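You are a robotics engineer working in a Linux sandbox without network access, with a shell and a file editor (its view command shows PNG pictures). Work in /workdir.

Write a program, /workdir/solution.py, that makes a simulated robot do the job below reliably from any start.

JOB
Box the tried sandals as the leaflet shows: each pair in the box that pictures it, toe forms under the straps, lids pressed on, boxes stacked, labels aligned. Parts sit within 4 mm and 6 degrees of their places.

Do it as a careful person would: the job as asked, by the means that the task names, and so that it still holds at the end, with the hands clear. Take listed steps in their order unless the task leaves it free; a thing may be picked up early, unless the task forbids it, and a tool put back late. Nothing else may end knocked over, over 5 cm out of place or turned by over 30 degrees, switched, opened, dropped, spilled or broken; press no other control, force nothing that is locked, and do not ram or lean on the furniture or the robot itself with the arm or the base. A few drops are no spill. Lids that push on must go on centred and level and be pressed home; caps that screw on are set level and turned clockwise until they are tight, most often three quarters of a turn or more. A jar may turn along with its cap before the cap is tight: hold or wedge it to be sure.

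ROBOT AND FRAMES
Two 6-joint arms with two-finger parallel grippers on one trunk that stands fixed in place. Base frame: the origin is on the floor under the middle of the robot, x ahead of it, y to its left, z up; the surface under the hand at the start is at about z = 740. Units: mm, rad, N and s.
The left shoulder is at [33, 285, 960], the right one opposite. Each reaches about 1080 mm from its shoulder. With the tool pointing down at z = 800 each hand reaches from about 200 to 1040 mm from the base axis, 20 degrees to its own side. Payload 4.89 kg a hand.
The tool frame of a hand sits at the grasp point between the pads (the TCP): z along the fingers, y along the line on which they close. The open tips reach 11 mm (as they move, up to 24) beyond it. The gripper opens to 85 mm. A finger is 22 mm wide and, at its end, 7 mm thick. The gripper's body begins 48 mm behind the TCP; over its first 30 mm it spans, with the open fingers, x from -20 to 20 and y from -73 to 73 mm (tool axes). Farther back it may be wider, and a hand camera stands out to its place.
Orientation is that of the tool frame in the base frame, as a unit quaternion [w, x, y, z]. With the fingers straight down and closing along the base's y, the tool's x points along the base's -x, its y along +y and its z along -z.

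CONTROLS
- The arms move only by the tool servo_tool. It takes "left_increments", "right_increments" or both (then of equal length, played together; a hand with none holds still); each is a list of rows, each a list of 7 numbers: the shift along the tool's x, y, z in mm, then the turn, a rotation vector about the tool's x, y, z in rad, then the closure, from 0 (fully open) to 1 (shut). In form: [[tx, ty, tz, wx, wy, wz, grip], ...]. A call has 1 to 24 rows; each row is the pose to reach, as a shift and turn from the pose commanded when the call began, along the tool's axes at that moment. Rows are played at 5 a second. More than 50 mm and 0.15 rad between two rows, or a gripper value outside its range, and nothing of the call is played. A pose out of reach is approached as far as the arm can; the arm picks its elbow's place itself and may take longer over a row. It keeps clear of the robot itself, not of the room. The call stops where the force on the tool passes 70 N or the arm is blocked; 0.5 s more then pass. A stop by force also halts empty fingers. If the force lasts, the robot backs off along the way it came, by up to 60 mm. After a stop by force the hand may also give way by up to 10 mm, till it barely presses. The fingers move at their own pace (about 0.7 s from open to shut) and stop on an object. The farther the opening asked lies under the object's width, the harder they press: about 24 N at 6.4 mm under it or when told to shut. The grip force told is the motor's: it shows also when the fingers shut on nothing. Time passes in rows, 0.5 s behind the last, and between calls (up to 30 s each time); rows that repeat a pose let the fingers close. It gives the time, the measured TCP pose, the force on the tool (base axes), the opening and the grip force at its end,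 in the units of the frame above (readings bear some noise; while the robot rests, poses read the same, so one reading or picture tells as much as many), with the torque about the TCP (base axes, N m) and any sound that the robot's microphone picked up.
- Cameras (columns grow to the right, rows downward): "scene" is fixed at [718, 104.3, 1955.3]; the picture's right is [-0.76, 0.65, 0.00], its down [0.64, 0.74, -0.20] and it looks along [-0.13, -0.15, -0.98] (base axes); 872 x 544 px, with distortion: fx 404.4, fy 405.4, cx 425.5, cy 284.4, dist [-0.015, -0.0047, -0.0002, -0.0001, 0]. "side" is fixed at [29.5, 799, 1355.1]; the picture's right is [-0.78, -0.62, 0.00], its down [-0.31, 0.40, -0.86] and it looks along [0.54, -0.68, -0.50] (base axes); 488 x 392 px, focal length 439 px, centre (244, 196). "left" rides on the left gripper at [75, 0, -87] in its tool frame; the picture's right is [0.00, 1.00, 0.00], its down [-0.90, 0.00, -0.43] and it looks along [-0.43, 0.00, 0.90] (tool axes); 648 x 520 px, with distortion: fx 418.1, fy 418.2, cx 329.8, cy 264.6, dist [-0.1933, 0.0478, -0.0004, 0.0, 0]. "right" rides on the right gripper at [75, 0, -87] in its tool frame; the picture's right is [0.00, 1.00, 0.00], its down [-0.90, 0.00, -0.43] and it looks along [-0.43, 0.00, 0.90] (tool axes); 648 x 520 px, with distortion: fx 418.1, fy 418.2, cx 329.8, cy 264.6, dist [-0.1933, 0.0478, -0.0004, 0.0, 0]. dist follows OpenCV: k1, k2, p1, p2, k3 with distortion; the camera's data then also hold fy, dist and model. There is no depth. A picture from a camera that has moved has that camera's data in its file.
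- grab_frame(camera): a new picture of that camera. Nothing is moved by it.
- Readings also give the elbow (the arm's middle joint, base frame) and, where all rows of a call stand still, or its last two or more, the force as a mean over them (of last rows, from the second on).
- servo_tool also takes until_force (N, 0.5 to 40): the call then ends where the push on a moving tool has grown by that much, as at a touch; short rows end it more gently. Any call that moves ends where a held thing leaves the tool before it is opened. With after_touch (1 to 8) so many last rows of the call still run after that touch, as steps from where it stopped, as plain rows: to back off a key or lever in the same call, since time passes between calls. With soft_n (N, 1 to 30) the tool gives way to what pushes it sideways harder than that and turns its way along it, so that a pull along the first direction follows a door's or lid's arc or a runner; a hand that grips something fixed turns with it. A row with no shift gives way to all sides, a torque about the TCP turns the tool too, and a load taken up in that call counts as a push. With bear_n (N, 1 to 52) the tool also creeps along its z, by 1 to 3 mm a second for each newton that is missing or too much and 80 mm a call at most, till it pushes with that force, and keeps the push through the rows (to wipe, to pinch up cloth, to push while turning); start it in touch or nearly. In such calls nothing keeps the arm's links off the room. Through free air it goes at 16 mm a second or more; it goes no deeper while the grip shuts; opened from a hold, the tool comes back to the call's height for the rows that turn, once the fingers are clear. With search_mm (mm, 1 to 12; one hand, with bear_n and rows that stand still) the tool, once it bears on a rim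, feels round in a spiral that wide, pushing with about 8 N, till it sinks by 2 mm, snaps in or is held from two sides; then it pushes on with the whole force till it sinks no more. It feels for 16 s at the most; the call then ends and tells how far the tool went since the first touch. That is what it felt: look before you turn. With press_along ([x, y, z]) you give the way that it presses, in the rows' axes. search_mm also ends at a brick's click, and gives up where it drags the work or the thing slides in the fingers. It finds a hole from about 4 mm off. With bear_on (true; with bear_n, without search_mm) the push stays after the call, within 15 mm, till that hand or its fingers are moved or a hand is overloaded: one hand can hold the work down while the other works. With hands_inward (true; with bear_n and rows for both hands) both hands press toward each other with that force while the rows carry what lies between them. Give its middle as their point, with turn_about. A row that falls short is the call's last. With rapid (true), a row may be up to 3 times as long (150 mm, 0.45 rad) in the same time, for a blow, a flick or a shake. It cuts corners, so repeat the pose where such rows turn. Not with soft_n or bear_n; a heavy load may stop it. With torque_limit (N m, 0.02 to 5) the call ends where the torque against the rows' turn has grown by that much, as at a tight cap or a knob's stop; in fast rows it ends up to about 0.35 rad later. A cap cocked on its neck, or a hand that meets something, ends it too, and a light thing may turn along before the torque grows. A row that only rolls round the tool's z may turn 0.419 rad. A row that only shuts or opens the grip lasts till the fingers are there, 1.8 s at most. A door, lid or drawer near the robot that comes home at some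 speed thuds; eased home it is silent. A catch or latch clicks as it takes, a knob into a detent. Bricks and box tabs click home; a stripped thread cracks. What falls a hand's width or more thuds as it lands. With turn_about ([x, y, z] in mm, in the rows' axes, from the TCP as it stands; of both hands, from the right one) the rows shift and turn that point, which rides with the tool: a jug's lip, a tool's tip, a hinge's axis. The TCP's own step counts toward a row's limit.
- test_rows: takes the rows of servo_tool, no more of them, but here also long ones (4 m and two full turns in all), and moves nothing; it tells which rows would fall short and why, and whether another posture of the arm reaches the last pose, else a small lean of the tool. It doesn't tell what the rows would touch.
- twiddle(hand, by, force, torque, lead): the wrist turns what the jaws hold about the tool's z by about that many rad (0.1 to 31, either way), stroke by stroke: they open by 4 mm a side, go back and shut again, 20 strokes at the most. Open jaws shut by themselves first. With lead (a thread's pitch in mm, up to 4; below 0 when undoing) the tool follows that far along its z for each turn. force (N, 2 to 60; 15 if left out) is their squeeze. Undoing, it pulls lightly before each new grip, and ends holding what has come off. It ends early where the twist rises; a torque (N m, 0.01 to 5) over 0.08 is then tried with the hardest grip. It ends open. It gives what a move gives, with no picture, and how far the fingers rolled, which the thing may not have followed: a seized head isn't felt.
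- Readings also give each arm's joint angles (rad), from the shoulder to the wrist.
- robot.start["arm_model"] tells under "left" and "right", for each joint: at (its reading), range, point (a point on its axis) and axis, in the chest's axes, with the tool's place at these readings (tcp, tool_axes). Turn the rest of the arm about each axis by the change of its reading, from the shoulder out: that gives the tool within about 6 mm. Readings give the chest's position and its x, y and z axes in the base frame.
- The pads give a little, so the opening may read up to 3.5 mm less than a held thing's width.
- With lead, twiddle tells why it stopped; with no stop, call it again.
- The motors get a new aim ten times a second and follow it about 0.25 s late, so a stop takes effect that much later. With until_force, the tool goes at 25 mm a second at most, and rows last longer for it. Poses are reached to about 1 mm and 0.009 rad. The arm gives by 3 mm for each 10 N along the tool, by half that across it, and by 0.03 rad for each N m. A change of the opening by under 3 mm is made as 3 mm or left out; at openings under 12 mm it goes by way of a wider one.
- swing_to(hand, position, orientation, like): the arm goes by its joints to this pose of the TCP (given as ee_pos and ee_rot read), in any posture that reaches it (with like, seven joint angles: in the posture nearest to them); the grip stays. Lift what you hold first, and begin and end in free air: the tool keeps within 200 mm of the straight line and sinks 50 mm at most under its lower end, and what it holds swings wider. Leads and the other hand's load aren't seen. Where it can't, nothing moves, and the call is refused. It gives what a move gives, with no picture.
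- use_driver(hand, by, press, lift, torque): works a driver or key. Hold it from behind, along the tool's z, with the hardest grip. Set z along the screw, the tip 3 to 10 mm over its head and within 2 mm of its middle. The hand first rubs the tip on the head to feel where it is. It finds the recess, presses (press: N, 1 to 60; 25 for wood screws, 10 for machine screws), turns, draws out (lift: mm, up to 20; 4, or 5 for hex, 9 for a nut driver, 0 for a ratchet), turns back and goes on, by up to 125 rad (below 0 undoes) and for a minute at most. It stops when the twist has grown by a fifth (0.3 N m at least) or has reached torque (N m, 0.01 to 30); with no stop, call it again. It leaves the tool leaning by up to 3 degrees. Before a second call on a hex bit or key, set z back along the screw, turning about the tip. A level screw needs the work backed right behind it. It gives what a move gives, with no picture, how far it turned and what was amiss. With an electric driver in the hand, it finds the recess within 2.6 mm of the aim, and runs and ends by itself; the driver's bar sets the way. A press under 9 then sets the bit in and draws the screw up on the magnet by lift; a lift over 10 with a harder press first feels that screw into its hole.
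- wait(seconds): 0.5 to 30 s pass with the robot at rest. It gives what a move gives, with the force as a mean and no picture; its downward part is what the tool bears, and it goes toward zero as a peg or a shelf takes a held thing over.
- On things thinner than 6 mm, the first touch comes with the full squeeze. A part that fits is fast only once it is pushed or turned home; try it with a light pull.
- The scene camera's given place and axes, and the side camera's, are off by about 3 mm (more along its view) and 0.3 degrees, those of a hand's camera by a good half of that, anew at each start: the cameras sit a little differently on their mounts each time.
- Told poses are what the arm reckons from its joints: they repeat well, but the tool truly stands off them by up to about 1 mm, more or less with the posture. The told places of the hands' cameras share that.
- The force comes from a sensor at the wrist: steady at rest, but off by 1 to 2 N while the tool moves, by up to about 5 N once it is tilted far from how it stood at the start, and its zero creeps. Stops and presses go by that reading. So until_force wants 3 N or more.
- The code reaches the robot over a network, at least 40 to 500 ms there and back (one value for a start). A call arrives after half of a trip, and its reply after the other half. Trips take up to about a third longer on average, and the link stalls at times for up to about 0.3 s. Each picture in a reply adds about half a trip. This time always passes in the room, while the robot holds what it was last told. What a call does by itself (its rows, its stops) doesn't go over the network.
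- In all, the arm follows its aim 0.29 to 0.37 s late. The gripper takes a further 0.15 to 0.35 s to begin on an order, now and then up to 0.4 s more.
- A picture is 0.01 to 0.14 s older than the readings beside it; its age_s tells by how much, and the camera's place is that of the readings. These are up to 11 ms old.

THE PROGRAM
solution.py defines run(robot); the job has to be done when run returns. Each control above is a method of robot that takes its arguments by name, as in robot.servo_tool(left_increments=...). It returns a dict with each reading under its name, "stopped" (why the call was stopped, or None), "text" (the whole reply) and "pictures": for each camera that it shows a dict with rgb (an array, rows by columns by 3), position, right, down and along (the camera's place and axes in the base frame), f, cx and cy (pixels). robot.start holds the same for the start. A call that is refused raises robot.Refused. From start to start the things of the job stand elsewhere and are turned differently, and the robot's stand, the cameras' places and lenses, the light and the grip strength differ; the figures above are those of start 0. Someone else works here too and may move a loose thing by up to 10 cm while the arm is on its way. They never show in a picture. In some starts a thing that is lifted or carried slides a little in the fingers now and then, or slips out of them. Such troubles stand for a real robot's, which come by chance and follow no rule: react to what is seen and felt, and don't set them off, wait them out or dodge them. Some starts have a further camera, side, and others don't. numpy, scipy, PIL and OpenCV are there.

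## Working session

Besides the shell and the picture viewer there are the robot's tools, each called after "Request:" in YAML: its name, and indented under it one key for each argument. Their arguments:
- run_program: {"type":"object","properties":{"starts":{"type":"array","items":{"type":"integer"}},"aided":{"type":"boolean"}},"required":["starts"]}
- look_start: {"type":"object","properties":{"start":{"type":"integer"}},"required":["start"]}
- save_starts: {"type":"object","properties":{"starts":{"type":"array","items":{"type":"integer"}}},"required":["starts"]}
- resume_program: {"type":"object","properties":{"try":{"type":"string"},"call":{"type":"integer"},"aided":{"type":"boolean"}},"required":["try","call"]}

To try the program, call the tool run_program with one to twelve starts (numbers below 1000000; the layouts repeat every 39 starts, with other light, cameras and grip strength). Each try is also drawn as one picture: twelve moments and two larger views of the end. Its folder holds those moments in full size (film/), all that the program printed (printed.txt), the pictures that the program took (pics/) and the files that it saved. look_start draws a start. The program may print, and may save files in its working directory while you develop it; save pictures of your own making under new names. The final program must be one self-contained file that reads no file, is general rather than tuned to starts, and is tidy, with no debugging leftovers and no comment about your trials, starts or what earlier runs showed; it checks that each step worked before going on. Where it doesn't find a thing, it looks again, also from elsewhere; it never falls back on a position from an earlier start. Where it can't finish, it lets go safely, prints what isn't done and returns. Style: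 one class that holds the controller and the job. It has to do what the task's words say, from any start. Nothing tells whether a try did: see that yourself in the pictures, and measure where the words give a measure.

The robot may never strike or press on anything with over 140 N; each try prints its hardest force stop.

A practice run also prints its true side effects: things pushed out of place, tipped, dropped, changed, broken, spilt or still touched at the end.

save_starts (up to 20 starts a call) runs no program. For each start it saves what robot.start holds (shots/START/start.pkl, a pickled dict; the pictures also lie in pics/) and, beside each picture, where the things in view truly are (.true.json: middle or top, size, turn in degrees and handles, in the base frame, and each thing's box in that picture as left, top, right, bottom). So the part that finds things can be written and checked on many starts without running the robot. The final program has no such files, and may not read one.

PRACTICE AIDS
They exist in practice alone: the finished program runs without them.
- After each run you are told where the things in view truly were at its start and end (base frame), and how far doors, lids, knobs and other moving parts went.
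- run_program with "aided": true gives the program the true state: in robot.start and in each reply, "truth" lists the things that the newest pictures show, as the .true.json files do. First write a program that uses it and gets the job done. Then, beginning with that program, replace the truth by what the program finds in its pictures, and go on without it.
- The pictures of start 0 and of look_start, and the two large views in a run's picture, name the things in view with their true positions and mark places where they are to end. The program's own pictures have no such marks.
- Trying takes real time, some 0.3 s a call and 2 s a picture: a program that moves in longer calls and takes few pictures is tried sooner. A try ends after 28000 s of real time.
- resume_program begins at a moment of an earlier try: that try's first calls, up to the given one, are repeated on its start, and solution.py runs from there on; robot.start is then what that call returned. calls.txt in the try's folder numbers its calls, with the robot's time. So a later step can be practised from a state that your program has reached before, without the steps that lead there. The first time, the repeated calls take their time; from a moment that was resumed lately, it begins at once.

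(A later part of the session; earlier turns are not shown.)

```bash
cd /workdir; sed -n 740,1040p sol.py
```

```text
        for camera in ((-115, 0, 200), (-95, 0, 215)):
            view = self.look_from(hand, world(sandal.pose, camera), sandal.pose[3])
            pose, proof = self.fit(sandal.shape, sandal.pose, [view], LEVEL)
            sandal.pose = pose if proof > 0.25 else self.refresh(hand, sandal)
            expected = compose(sandal.pose, on_footbed(*guess[:2], guess[3]))
            form, proof = best_of(self.fit(TUCKED_FORM, expected, [view], (6, slack, 0.05, slack, 0.1, 0.1)) for slack in (1.5, 4))
            if proof > 0.15:
                return facing(FORM, relative(sandal.pose, form), 0)
        return None

    def push(self, hand, sandal, start, end, face):
        """Pushes along a footbed with the back of the shut fingers, which lean away from the box's wall first and the straps last."""
        def tool(advance, rise=0.0):
            x, y = start + unit(end - start) * advance - (PUSH_LEAD - FORM_REAR, 0)
            axes = turn(*sandal.pose[3:]) @ turn(face, np.interp(x, (-112, -85, -40), (14, 0, -6))) @ turn(90) @ DOWN
            return world(sandal.pose, (x, y, footbed(x) + 2 + rise)) - tip_length(0) * axes[:, 2], axes

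        self.opening[hand] = 0
        self.travel({hand: tool(-9, 35)})
        self.move({hand: tool(-9)}, step=5, until_force=4)
        if np.linalg.norm(self.tool(hand)[0] - tool(-9)[0]) > 3:
            raise RuntimeError('something is in the way behind the toe form')
        distance = apart(start, end)
        path = [tool(advance) for advance in np.linspace(-9, distance, int(distance / 3) + 5)]
        self.play({hand: path + path[-1:] * 2 + [tool(distance - 3), tool(distance - 6, 3)]})

    def slide_form(self, hand, sandal, form):
        """Pushes a form under the straps in stages; None if it is lost from sight.

        The course of a push steers the form's rear end, and the yaw of the fingers' face turns the form.
        """
        face, lag, pushed = 2.5, 0.0, False
        for _ in range(8):
            expected, form = form, self.form_in_sandal(hand, sandal, form)
            if form is None or form[0] > sandal.form_place[0] - 1.5:
                return form
            if pushed:
                lag = np.clip(lag + 0.8 * (expected[0] - form[0]), -3, 4)
                face = np.clip(face - 0.8 * form[3], -8, 9)
            rear = world(form, (-FORM_REAR, 0, 0))[:2]
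            distance = sandal.form_place[0] - form[0]
            distance = min(distance - 20, 33) if distance > 28 else distance
            aside = np.clip(sandal.form_place[1] - rear[1], -distance / 12, distance / 12)
            try:
                self.push(hand, sandal, rear, rear + (max(distance + lag, 1), aside), face)
                form, pushed = vec(form[0] + distance, rear[1] + aside, 0, 0, 0, 0), True
            except RuntimeError:
                self.recover()
                pushed = False
        raise RuntimeError('the toe form does not go under the straps')

    def insert_form(self, sandal):
        start = on_footbed(FORM_START, sandal.form_place[1], 0) * (1, 1, 1, 1, 0, 1)
        for _ in range(3):
            near = compose(sandal.pose, start)
            _, pose = self.install(FORM, lambda hand: compose(self.refresh(hand, sandal), start), near, (7, 2.4, 4))
            form = self.slide_form(self.nearer_hand(sandal.pose), sandal, facing(FORM, relative(sandal.pose, pose), 0))
            if form is not None:
                self.settled.append((FORM, compose(sandal.pose, form)))
                if apart(form, sandal.form_place) > 4:
                    print(f'The toe form in the {sandal.shape.name} is over 4 mm off its place.')
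                return
        raise RuntimeError('the toe form is not seen on the footbed')

    # Lids

    @staticmethod
    def lid_ends(lid, half, rise=0.0):
        """Tool poses at the ends of a lid whose x points to the left hand, cameras outward, leaning for reach."""
        return {hand: (world(lid, (SIDE[hand] * half, 0, 27)) + (0, 0, rise),
                       turn(*lid[3:]) @ turn(0, 0, -LEAN) @ turn(90 + 90 * SIDE[hand]) @ DOWN) for hand in HANDS}

    def between_hands(self):
        """The pose of a lid held between the hands."""
        (left, left_axes), (right, right_axes) = (self.tool(hand) for hand in HANDS)
        along = unit(left - right)
        across = unit(np.cross(along, left_axes[:, 2] + right_axes[:, 2]))
        axes = np.column_stack([along, across, np.cross(along, across)]) @ turn(0, 0, LEAN)
        return frame((left + right) / 2 - 27 * axes[:, 2], axes)

    def holding_lid(self):
        return 322 < np.linalg.norm(self.tool('left')[0] - self.tool('right')[0]) < 334

    def carry(self, shift=(0, 0, 0), rotation=(0, 0, 0), count=22):
        """Moves the lid that both hands press between them; easing in and out keeps the pressure steady."""
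        middle = (self.tool('left')[0] - self.tool('right')[0]) / 2
        shares = [*(1 - np.cos(np.linspace(0, np.pi, count + 1)[1:])) / 2, 1, 1]
        self.servo({hand: [self.row(hand, vec(*shift) * share, vec(*rotation) * share) for share in shares] for hand in HANDS},
                   hands_inward=True, bear_n=18, turn_about=[float(value) for value in self.aim['right'][1].T @ middle])
        if not self.holding_lid():
            raise RuntimeError('the lid is not between the hands')

    def carry_to(self, goal):
        start = self.between_hands()
        stages = int(np.ceil(max(np.linalg.norm(goal[:3] - start[:3]) / 130, abs(wrap(goal[3] - start[3])) / 15.5, 0.1)))
        for left in range(stages, 0, -1):
            now = self.between_hands()
            rotation = Rotation.from_matrix(turn(*goal[3:]) @ turn(*now[3:]).T).as_rotvec()
            self.carry((goal[:3] - now[:3]) / left, rotation / left)

    def take_lid(self, lid):
        for hand in HANDS:
            self.opening[hand] = 68.0
        self.travel(self.lid_ends(lid, 173, 60))
        for hand in HANDS:
            seen, proof = self.fit(LID, lid, [self.picture(hand)], LEVEL)
            if lid[2] < BOARD + 10 and (proof < 0.3 or apart(seen, lid) > 6):
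                raise RuntimeError('the lid has moved')
        if self.move(self.lid_ends(lid, 173), step=5, until_force=6):
            raise RuntimeError('something is in the way to the lid')
        self.carry(count=8)

    def drop_lid(self):
        self.lid_route, lid = [], self.between_hands()
        self.move(self.lid_ends(lid, 175), step=4)
        self.move(self.lid_ends(lid, 175, 45))
        return lid

    def return_lid(self):
        """Carries the lid back along its route, if the hands still have it, and lets go; tells where that was."""
        with suppress(RuntimeError):
            while self.lid_route and self.holding_lid():
                self.carry_to(self.lid_route.pop())
        return self.drop_lid()

    @staticmethod
    def route(lid, box):
        """Poses of a lid from where it lies to above a box; it is turned where both arms reach."""
        hover = box[2] + BOX_HEIGHT + 20
        yaw = lid[3] + wrap(box[3] - lid[3] - 45, 180) + 45
        climb = [(*lid[:2], lid[2] + 45, lid[3]), (lid[0], lid[1] / 2, hover, lid[3])] if lid[2] < box[2] + 60 else []
        places = [(*lid[:2], lid[2] + 1, lid[3]), *(climb or [(*lid[:2], hover, lid[3])]),
                  (box[0] - 30, box[1], hover, lid[3]), (box[0] - 30, box[1], hover, yaw), (*box[:2], hover - 8, yaw)]
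        return [vec(*place, 0, 0) for place in places]

    def fit_lid(self, box, route, offset):
        """Carries a lid over the box, lines up their corners and lowers it."""
        self.lid_route = route[:1]
        self.take_lid(route[0] - (0, 0, 1, 0, 0, 0))
        for pose in route[1:]:
            self.carry_to(pose)
            self.lid_route.append(pose)
        for _ in range(5):
            views = [self.picture(hand) for hand in HANDS]
            lid, lid_proof = self.fit(LID, self.between_hands(), views, (0.7, 5, 3, 2, 1, 2))
            walls, walls_proof = self.fit(WALLS, box.pose, views, (3, 3, 0.5, 1, 0.1, 0.1))
            if min(lid_proof, walls_proof) < 0.12:
                raise RuntimeError('the lid and the box are not seen where they should be')
            shift, angle = walls[:2] + offset - lid[:2], wrap(walls[3] - lid[3], 180)
            if np.linalg.norm(shift) + 2.7 * abs(angle) < 0.8:
                break
            self.carry((*shift, 0), (0, 0, np.radians(angle)), 4)
        self.carry((0, 0, box.pose[2] + LID_SEAT - 2 - lid[2]))
        self.drop_lid()

    def lid_on(self, hand, box):
        """The pose of the lid that was set on a box, be it seated or caught on the rim; None if there is none."""
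        seat = facing(LID, box.pose + (0, 0, LID_SEAT, 0, 0, 0), 180)
        view = self.look_at(hand, world(seat, (0, 0, LID_HEIGHT)), 275, box.pose[3] - 90 * SIDE[hand])
        if not np.nanmean(colour('navy', self.patch(view, seat, 130, 70, LID_HEIGHT))) > 0.92:
            return None
        seated, seated_proof = self.fit(LID, seat, [view], (4, 4, 1.5, 2, 0.3, 0.3))
        perches = (26, 0, 0), (13, 5, 0), (13, -5, 0), (13, 0, 8), (13, 0, -8)
        caught, caught_proof = best_of(self.fit(LID, compose(seat, vec(0, 0, rise, 0, pitch, roll)), [view], (2, 2, 5, 2, 3, 3))
                                       for rise, pitch, roll in perches)
        lid = seated if seated_proof > 0.85 * caught_proof else caught
        return lid if lid[2] > seat[2] - 5 and caught_proof + seated_proof > 0.4 else None

    def press_lid(self, hand, lid, force):
        self.opening[hand] = 0
        top = world(lid, (0, 0, LID_HEIGHT + tip_length(0)))
        axes = turn(self.heading(hand, top)) @ DOWN
        self.travel({hand: (top + (0, 0, 12), axes)})
        self.move({hand: (top - (0, 0, 4), axes)}, step=3, until_force=4)
        self.servo({hand: [self.row(hand, np.zeros(3), np.zeros(3))] * 10}, bear_n=force)
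        self.servo({hand: [self.row(hand, vec(0, 0, rise), np.zeros(3)) for rise in range(3, 40, 3)]})

    def close(self, box):
        """Sets a lid on a box and presses it until it is heard to snap and seen to sit."""
        hand, guess, route, offset, presses = self.nearer_hand(box.pose), None, [], np.zeros(2), 0
        for _ in range(12):
            try:
                lid = self.lid_on(hand, box) if route else None
                if lid is None:
                    source = facing(LID, self.find(LID, guess, box.pose)[1], 90)
                    if apart(source, box.pose) > 150:
                        self.refresh(hand, box)
                    route, guess, presses, self.lid_fast = self.route(source, box.pose), None, 0, False
                    self.fit_lid(box, route, offset)
                elif lid[2] > box.pose[2] + LID_SEAT + 3.5 or tilt(lid) > 1.5:
                    slope = turn(*lid[3:])[:2, 2]
                    offset -= 1.2 * slope / max(np.linalg.norm(slope), 0.06)
                    self.take_lid(lid)
                    self.lid_route = list(route)
                    self.return_lid()
                    guess = route[0] - (0, 0, 1, 0, 0, 0)
                elif presses > 2 or presses and self.lid_fast:
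                    self.settled.append((LID, lid))
                    return
                else:
                    self.press_lid(hand, lid, 52 if presses else 20)
                    presses += 1
            except RuntimeError:
                last = self.recover()
                if last is not None:
                    guess = vec(*last[:2], box.pose[2] + BOX_HEIGHT if apart(last, box.pose) < 100 else BOARD, last[3], 0, 0)
        raise RuntimeError('the lid could not be put on')

    # The stack

    def square_up(self, hand, box, place, tolerance):
        """Nudges the upper box, open or closed, with the side of the shut fingers until it stands over a place."""
        size = np.ptp(box.shape.fine[1], axis=0)
        stations = vec((0, 0, 0), (110, 0, 0), (-110, 0, 0))
        for _ in range(10):
            errors = (world(relative(box.pose, facing(BOX, place, box.pose[3])), stations) - stations)[(0, 1, 2), (0, 1, 1)]
            worst = np.argmax(np.abs(errors))
            if abs(errors[worst]) < tolerance:
                return
            axis = min(worst, 1)
            way = np.sign(errors[worst]) * turn(box.pose[3])[:, axis]
            touch = world(box.pose, stations[worst]) - way * (size[axis] / 2 + (13.3 if box.shape is BOX else 11))
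            touch[2] = self.ceiling - 14 + tip_length(0)
            axes = turn(wrap(box.pose[3] + 90 * axis, 180)) @ DOWN
            self.opening[hand] = 0
            self.travel({hand: (touch - 10 * way + (0, 0, 30), axes)})
            self.move({hand: (touch - 10 * way, axes)}, step=5, until_force=5)
            distance = min(abs(errors[worst]), 35)
            self.move({hand: (touch + (distance + 0.3) * way, axes)}, step=2)
            self.move({hand: (touch - 10 * way, axes)}, step=5)
            box.pose[:3] += way * distance * (0.5 if axis else 1)
            self.refresh(hand, box)
        raise RuntimeError('the boxes could not be squared up')

    def stack(self):
        lid = SimpleNamespace(shape=CLOSED, pose=self.coral.pose + (0, 0, LID_SEAT, 0, 0, 0))
        for hand in HANDS:
            x, y, _, yaw, _, _ = self.refresh(hand, lid)
            self.base[hand] = vec(x, y, BOARD + LID_SEAT + LID_HEIGHT, yaw, 0, 0)
        self.ceiling += LID_SEAT + LID_HEIGHT
        _, self.lagoon.pose = self.install(BOX, self.base.get, self.base['left'], (1.4, 1.4, 0.8), self.lagoon.pose)

    def finish_stack(self):
        hand = self.nearer_hand(self.coral.pose)
        top = SimpleNamespace(shape=CLOSED, pose=self.lagoon.pose + (0, 0, LID_SEAT, 0, 0, 0))
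        self.refresh(hand, top)
        self.square_up(hand, top, self.base[hand], 1.8)

    # The job

    def pack_pair(self, box, strap):
        def target(hand):
            self.refresh(hand, box)
            if box is self.lagoon:
                self.square_up(hand, box, self.base[hand], 3.5)
            return compose(box.pose, place)

        box.sandals = []
        for foot in (1, -1):
            shape, place = sandal_shape(strap, foot), vec(0.5 * foot, 43 * foot, BOX_FLOOR, 90 - 90 * foot, 0, 0)
            _, pose = self.install(shape, target, compose(box.pose, place), (1.8, 1.8, 2.2))
            own = vec(FORM_HOME, FORM_OUTWARD * foot, 0, 0, 0, 0)
            by_box = relative(pose, compose(compose(box.pose, place), own))
            box.sandals.append(SimpleNamespace(shape=variant(shape, proof=0.3), pose=pose, form_place=(own + by_box)[:2] / 2))

    def insert_forms(self, box):
        for sandal in box.sandals:
            self.insert_form(sandal)

    def work(self):
        steps = {
            'finding the boxes': self.find_boxes,
            'boxing the coral pair': lambda: self.pack_pair(self.coral, 'coral'),
            'its toe forms': lambda: self.insert_forms(self.coral),
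            'the first lid': lambda: self.close(self.coral),
            'stacking the boxes': self.stack,
            'boxing the teal pair': lambda: self.pack_pair(self.lagoon, 'teal'),
            "the teal pair's toe forms": lambda: self.insert_forms(self.lagoon),
            'the second lid': lambda: self.close(self.lagoon),
            'squaring up the stack': self.finish_stack,
        }
        try:
            for name, step in list(steps.items()):
                step()
                del steps[name]
        except (RuntimeError, LookupError) as problem:
            print(f"Stopped: {problem}. Not done: {', '.join(steps)}.")
        try:
            self.recover()
            self.park(*HANDS)
        except RuntimeError as problem:
            print(f'The hands may not be clear: {problem}.')


def run(robot):
    Packer(robot).work()
```

```bash
cd /workdir; cat wrap.py; cat rp.py; cat lg.sh; cat pushes.py; cat ed.py; nproc; free -g; ls runs | tail -20
```

```text
# ---- development wrapper ----
import re, pickle, time, traceback, functools
np.set_printoptions(precision=1, suppress=True, linewidth=220)
LOG = open('log.txt', 'w')
def log(*a, out=False):
    s = ' '.join(str(x) for x in a); LOG.write(s + '\n'); LOG.flush()
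    if out: print(s)
HEIGHT = {'closed': 14, 'coral': 26, 'teal': 24.5, 'toe': 9, 'box': 48, 'lid': 14}
def versus(shape, pose, truth):
    key = shape.name.split()[0]
    want = {'closed': 'lid', 'coral': 'coral slide', 'teal': 'teal cross', 'toe': 'toe form', 'box': 'sandal box', 'lid': 'lid'}[key]
    c = world(pose, (0, 0, HEIGHT[key])); L = [t for t in truth or [] if want in t['name']]
    if not L: return ''
    t = min(L, key=lambda t: np.linalg.norm(c - t['centre']))
    return f"ERR {c - t['centre']} {wrap(pose[3] - t['yaw'] - (90 if key in ('box', 'lid', 'closed') else 0), shape.period):.1f} ttilt {t['tilt']}"
class Dev(Packer):
    n = 0; calls = 0; depth = 0
    def __init__(s, robot):
        class R:
            start = robot.start; Refused = robot.Refused
            def __getattr__(_, k):
                def f(**kw):
                    r = getattr(robot, k)(**kw); s.calls += 1; s.reply = r
                    if k == 'servo_tool' and r['stopped']: log('   ' * s.depth, '!stop', s.calls, r['stopped'][:150], *[(h[0], r[h + '_ee_pos'], r[h + '_force'], r[h + '_width']) for h in HANDS if h + '_increments' in kw])
                    return r
                return f
        super().__init__(R())
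    def picture(s, hand):
        v = super().picture(hand); s.n += 1; v.n = s.n; v.truth = s.reply.get('truth'); shot = s.reply['pictures'][hand]
        cv2.imwrite(f'v{s.n:03d}.png', shot['rgb'][:, :, ::-1])
        pickle.dump(dict(shot={k: x for k, x in shot.items() if k != 'rgb'}, hand=hand, truth=v.truth, mount=s.mount, white=s.white,
                         state={k: x for k, x in s.state.items() if k.endswith(('pos', 'rot', 'width'))}), open(f'v{s.n:03d}.pkl', 'wb'))
        return v
    def fit(s, shape, guess, views, slack, *a, **k):
        p, q = super().fit(shape, guess, views, slack, *a, **k)
        log('   ' * s.depth, 'fit', shape.name, [v.n for v in views], 'g', guess, '->', p, f'q {q:.2f}', versus(shape, p, views[-1].truth))
        return p, q
    def servo(s, rows, **o):
        super().servo(rows, **o)
        if o.get('bear_n', 0) > 20 or re.search('click|thud|sound|heard', s.state['text']): log('TEXT', ' '.join(l for l in s.state['text'].splitlines() if not l.startswith(('left_', 'right_', 'chest'))))
        if o.get('bear_n'): log('   ' * s.depth, 'bear', s.between_hands() if len(rows) > 1 else '', *[(h[0], s.state[h + '_ee_pos'], s.state[h + '_force']) for h in rows])
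    def play(s, paths, **o):
        r = super().play(paths, **o)
        for h, p in paths.items():
            if not r and np.linalg.norm(s.tool(h)[0] - p[-1][0]) > 2.5: log('   ' * s.depth, '!short', s.calls, h, p[-1][0], s.tool(h)[0], s.force(h))
        return r
def brief(x):
    return x.name if hasattr(x, 'name') else x.shape.name if hasattr(x, 'pose') else f'v{x.n}' if hasattr(x, 'tone') else '(' + ', '.join(map(brief, x)) + ')' if isinstance(x, tuple) else str(x)
def traced(name):
    inner = getattr(Packer, name)
    def f(s, *a, **k):
        log('   ' * s.depth, f'> {name} c{s.calls} t{s.state["time"]:.0f}', brief(tuple(x for x in a if not callable(x)))); s.depth += 1
        try: r = inner(s, *a, **k)
        except Exception as e:
            if not getattr(e, 'told', 0): log(f'   EXC in {name} c{s.calls} v{s.n}:', str(e)[:110], out=True); e.told = 1
            raise
        finally: s.depth -= 1
        if r is not None: log('   ' * s.depth, f'< {name}', brief(r))
        if name == 'pick': log('   ' * s.depth, '< pick w', s.state[a[0] + '_width'], s.force(a[0]), 'grasp', s.load.grasp)
        if name == 'calibrate': log('   ' * s.depth, '< mount', np.round(s.mount[a[0]], 2).tolist(), np.round(s.white[a[0]], 2).tolist())
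        return r
    setattr(Dev, name, f)
for name in TRACED if 'TRACED' in globals() else 'survey read_label calibrate find install pick set_down load_offset recover form_in_sandal push take_lid fit_lid drop_lid press_lid close lid_on return_lid square_up stack insert_form put_back'.split():
    if hasattr(Packer, name): traced(name)
def run(robot):
    d = Dev(robot)
    try: d.work()
    except Exception: log(traceback.format_exc()); log(traceback.format_exc()[-90:], out=True)
    log(f'calls {d.calls} pictures {d.n} time {d.state["time"]:.0f} cpu {time.process_time():.0f}', out=True)
import pickle,cv2,numpy as np,importlib,sys
from sol import *
from mont import mont
np.set_printoptions(precision=1,suppress=True,linewidth=200)
src=open('wrap.py').read(); exec(src[src.index('HEIGHT = '):src.index('class Dev')])
class Off(Packer):
    def __init__(s,run): s.run=run if run.startswith('runs') else 'runs/'+run; s.robot=s; s.settled=[]
    def view(s,n):
        d=pickle.load(open(f'{s.run}/v{n:03d}.pkl','rb')); s.state=d['state']; s.mount=d['mount']; s.white=d['white']
        s.shot=dict(d['shot'],rgb=cv2.imread(f'{s.run}/v{n:03d}.png')[:,:,::-1].copy()); v=s.picture(d['hand']); v.rgb=s.shot['rgb']; v.truth=d['truth']; v.n=n; return v
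    def grab_frame(s,camera): return {'pictures':{camera:s.shot}}
    def draw(s,v,shape=None,pose=None,im=None,which='fine',reach=3,gain=1):
        if im is None:
            im=np.clip(v.rgb[:,:,::-1]*float(gain),0,255).astype(np.uint8); m=np.isnan(v.tone[...,0]); im[m]=im[m]//2+np.uint8([0,40,0])
            cv2.putText(im,str(v.n),(4,16),0,.6,(0,255,255),1)
        if shape is not None:
            cue,c=getattr(shape,which); px=s.project(v,world(pose,c)); 
            if cue in('outside','form','shaded'):
                o=cv2.convexHull(s.rays(v,world(pose,c)).astype(np.float32),returnPoints=False)[:,0]; c=c[o]
            c=np.vstack([np.linspace(a,b,30 if len(c)<12 else 2) for a,b in zip(c,np.roll(c,-1,0))]); px=s.project(v,world(pose,c))
            cv2.polylines(im,[np.clip(px*16,-1e5,1e5).astype(np.int32)],True,(255,255,0),1,cv2.LINE_AA,4)
            p,n,seen,_=s.trace(v,*getattr(shape,which),pose,reach); e=((s.project(v,world(pose,p))-seen)*n).sum(1)
            for q,x in zip(seen,e): cv2.circle(im,(int(q[0]*16),int(q[1]*16)),20,(0,255,0) if abs(x)<1.2 else (0,0,255),-1,cv2.LINE_AA,4)
        return im
#!/bin/bash
# lg.sh run [grep pattern]
sed 's/  */ /g; s/\[ /[/g; s/ \]/]/g; s/ g \[[^]]*\]//; s/\(\.[0-9]\)[0-9]\{4,\}/\1/g; s/ ttilt / t/; s/ sandal//g; s/toe form/form/g' runs/$1/log.txt | grep -E -- "${2:-.}" | cut -c1-${3:-190}
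from rp import *
import re,glob,sys
def arr(l): return [np.array(x.replace(',',' ').split(),float) for x in re.findall(r'\[([-0-9., e]*)\]',l)]
def pushes(pat):
  for run in sorted(glob.glob(pat)):
    L=open(run+'/log.txt').read().splitlines(); line=''
    for i,l in enumerate(L):
        if '> insert_form' in l:
            if line: print(line)
            line=run[5:].replace('start','')+' '+''.join(w[0] for w in l.split('(')[1].split()[:2])
        if '> push' in l:
            f=arr(l)[0]; d=float(l.split('], ')[1].split(',')[0]); line+=f' |{l.split("(")[1][0]} >{f[0]+d:.1f}'
        if 'fit toe form' in l: n=int(arr(l)[0][0])
        if '< form_in_sandal' in l:
            f=arr(l)[0]; T=pickle.load(open(f'{run}/v{n:03d}.pkl','rb'))['truth']
            line+=f' m({f[0]:.1f},{f[1]:.1f},{f[3]:.0f})'
            if T:
                sp=[arr(k)[2] for k in L[i-5:i] if 'sandal [' in k and 'fit' in k][-1]
                s=min((t for t in T if 'sandal' in t['name'] and 'box' not in t['name']),key=lambda t:np.linalg.norm(vec(*t['centre'])-sp[:3]))
                t=min((t for t in T if 'toe' in t['name']),key=lambda t:np.linalg.norm(vec(*t['centre'])-world(sp,f[:3])))
                e=turn(s['yaw']).T@(vec(*t['centre'])-s['centre']); line+=f't({e[0]:.0f},{e[1]:.0f},{wrap(t["yaw"]-s["yaw"],180):.0f})'
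    if line: print(line)
def edit(*pairs,f='/workdir/sol.py'):
    s=open(f).read()
    for a,b in pairs:
        assert s.count(a)==1,(s.count(a),a)
        s=s.replace(a,b)
    open(f,'w').write(s)
def swap(start,end,new,f='/workdir/sol.py'):
    s=open(f).read(); assert s.count(start)==1,(s.count(start),start)
    a=s.index(start); b=s.index(end,a+len(start)); open(f,'w').write(s[:a]+new+s[b:])
2
               total        used        free      shared  buff/cache   available
Mem:               3           0           3           0           0           3
Swap:              0           0           0
036_start1
036_start25
036_start38
036_start4
037_start1
037_start17
037_start22
037_start25
037_start38
037_start4
038_start17
039_start17
040_start17
041_start25
042_start11
042_start17
042_start27
042_start32
042_start33
042_start38
```

```bash
cd /workdir; ./lg.sh 042_start33 . 170 | grep -n -A22 "> close" | head -60; ./lg.sh 042_start27 . 170 | grep -n "> close"
```

```text
291: > close c201 t484 (box)
292- > find c201 t484 (lid, None, [440.1 103.7 749. -0.1 -0. 0.])
293- fit lid [66] -> [711.7 167.7 747.8 89.9 -0. -0.2] q 0.99 ERR [-0.3 0.7 -1.2] -0.1 t0
294- fit lid [66] -> [711.7 167.6 749. 90. 0. 0.] q 0.91 ERR [-0.3 0.6 -0.] -0.0 t0
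295- fit lid [66] -> [711.7 167.6 749. 90. 0. 0.] q 0.91 ERR [-0.3 0.6 -0.] -0.0 t0
296- < find (left, [711.7 167.6 749. -90. -0. -0.], v66)
297- > find c204 t495 (box, [440.1 103.7 749. -0.1 -0. 0.], [440.1 103.7 749. -0.1 -0. 0.], left, 130)
298- fit box [67] -> [439.9 103.6 748.9 -0. 0. 0.1] q 0.96 ERR [-0.1 0.6 -0.1] -0.0 t0
299- fit box [67] -> [439.9 103.6 749. -0. 0. 0.] q 0.97 ERR [-0.1 0.6 0.] -0.0 t0
300- fit box [67] -> [439.9 103.6 749. -0. 0. 0.] q 0.97 ERR [-0.1 0.6 0.] -0.0 t0
301- < find (left, [439.9 103.6 749. -0. 0. 0.], v67)
302- > fit_lid c206 t499 (box, [array([711.7, 167.6, 750. , 90. , 0. , 0.]), array([711.7, 167.6, 794. , 90. , 0. , 0.]), array([711.7, 83.8, 865. , 90. , 0. , 0.]), array([4
303- > take_lid c206 t499 ([711.7 167.6 749. 90. 0. 0.])
304- fit lid [68] -> [711.6 167. 749. 89.9 0. 0.] q 0.95 ERR [-0.4 -0. -0.] -0.1 t0
305- fit lid [69] -> [711.4 168.2 749. 90. 0. 0.] q 1.00 ERR [-0.6 1.2 -0.] 0.0 t0
306- bear [712.5 167.4 749. 90.2 0. 0.1] ('l', [711.9, 332.2, 775.9], [0.9, 19.0, -0.5]) ('r', [713.1, 2.7, 776.1], [-1.1, -19.1, 2.4])
307- bear [711.7 168. 793.6 90.2 0. 0.] ('l', [711.3, 332.8, 820.6], [0.8, 17.0, -1.3]) ('r', [712.2, 3.3, 820.6], [-1.2, -17.6, 0.6])
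308- bear [710.9 83.7 864.6 89.8 -0.2 -0.1] ('l', [711.3, 248.3, 892.3], [1.1, 17.7, -0.9]) ('r', [710.4, -81.1, 890.9], [-2.0, -18.1, 0.5])
309- bear [610.2 90.5 864.6 89.8 -0.2 0.1] ('l', [610.8, 255.0, 892.1], [1.2, 17.3, -0.4]) ('r', [609.6, -74.2, 891.0], [-1.0, -18.0, 0.9])
310- bear [509.9 97.3 865. 89.7 -0.3 -0.] ('l', [510.7, 261.7, 892.7], [0.7, 17.5, -1.2]) ('r', [509.1, -67.3, 891.2], [-1.0, -18.3, 1.1])
311- bear [410.2 103.3 864.6 90.2 -0.1 0.] ('l', [409.6, 267.9, 891.8], [0.6, 18.1, -0.9]) ('r', [410.8, -61.4, 891.4], [-0.7, -19.2, 1.1])
312- bear [411.2 103. 865.2 105.3 -0.1 0.1] ('l', [367.8, 261.7, 892.4], [-3.6, 17.6, -1.3]) ('r', [454.6, -55.7, 891.9], [2.2, -18.2, 0.9])
313- bear [412. 103.3 864.5 120. 0.5 0.2] ('l', [329.7, 246.1, 890.0], [-7.6, 16.3, -1.0]) ('r', [494.2, -39.0, 892.9], [7.0, -16.6, 0.4])
265: > close c177 t455 (box)
593: > close c382 t1045 (box)
```

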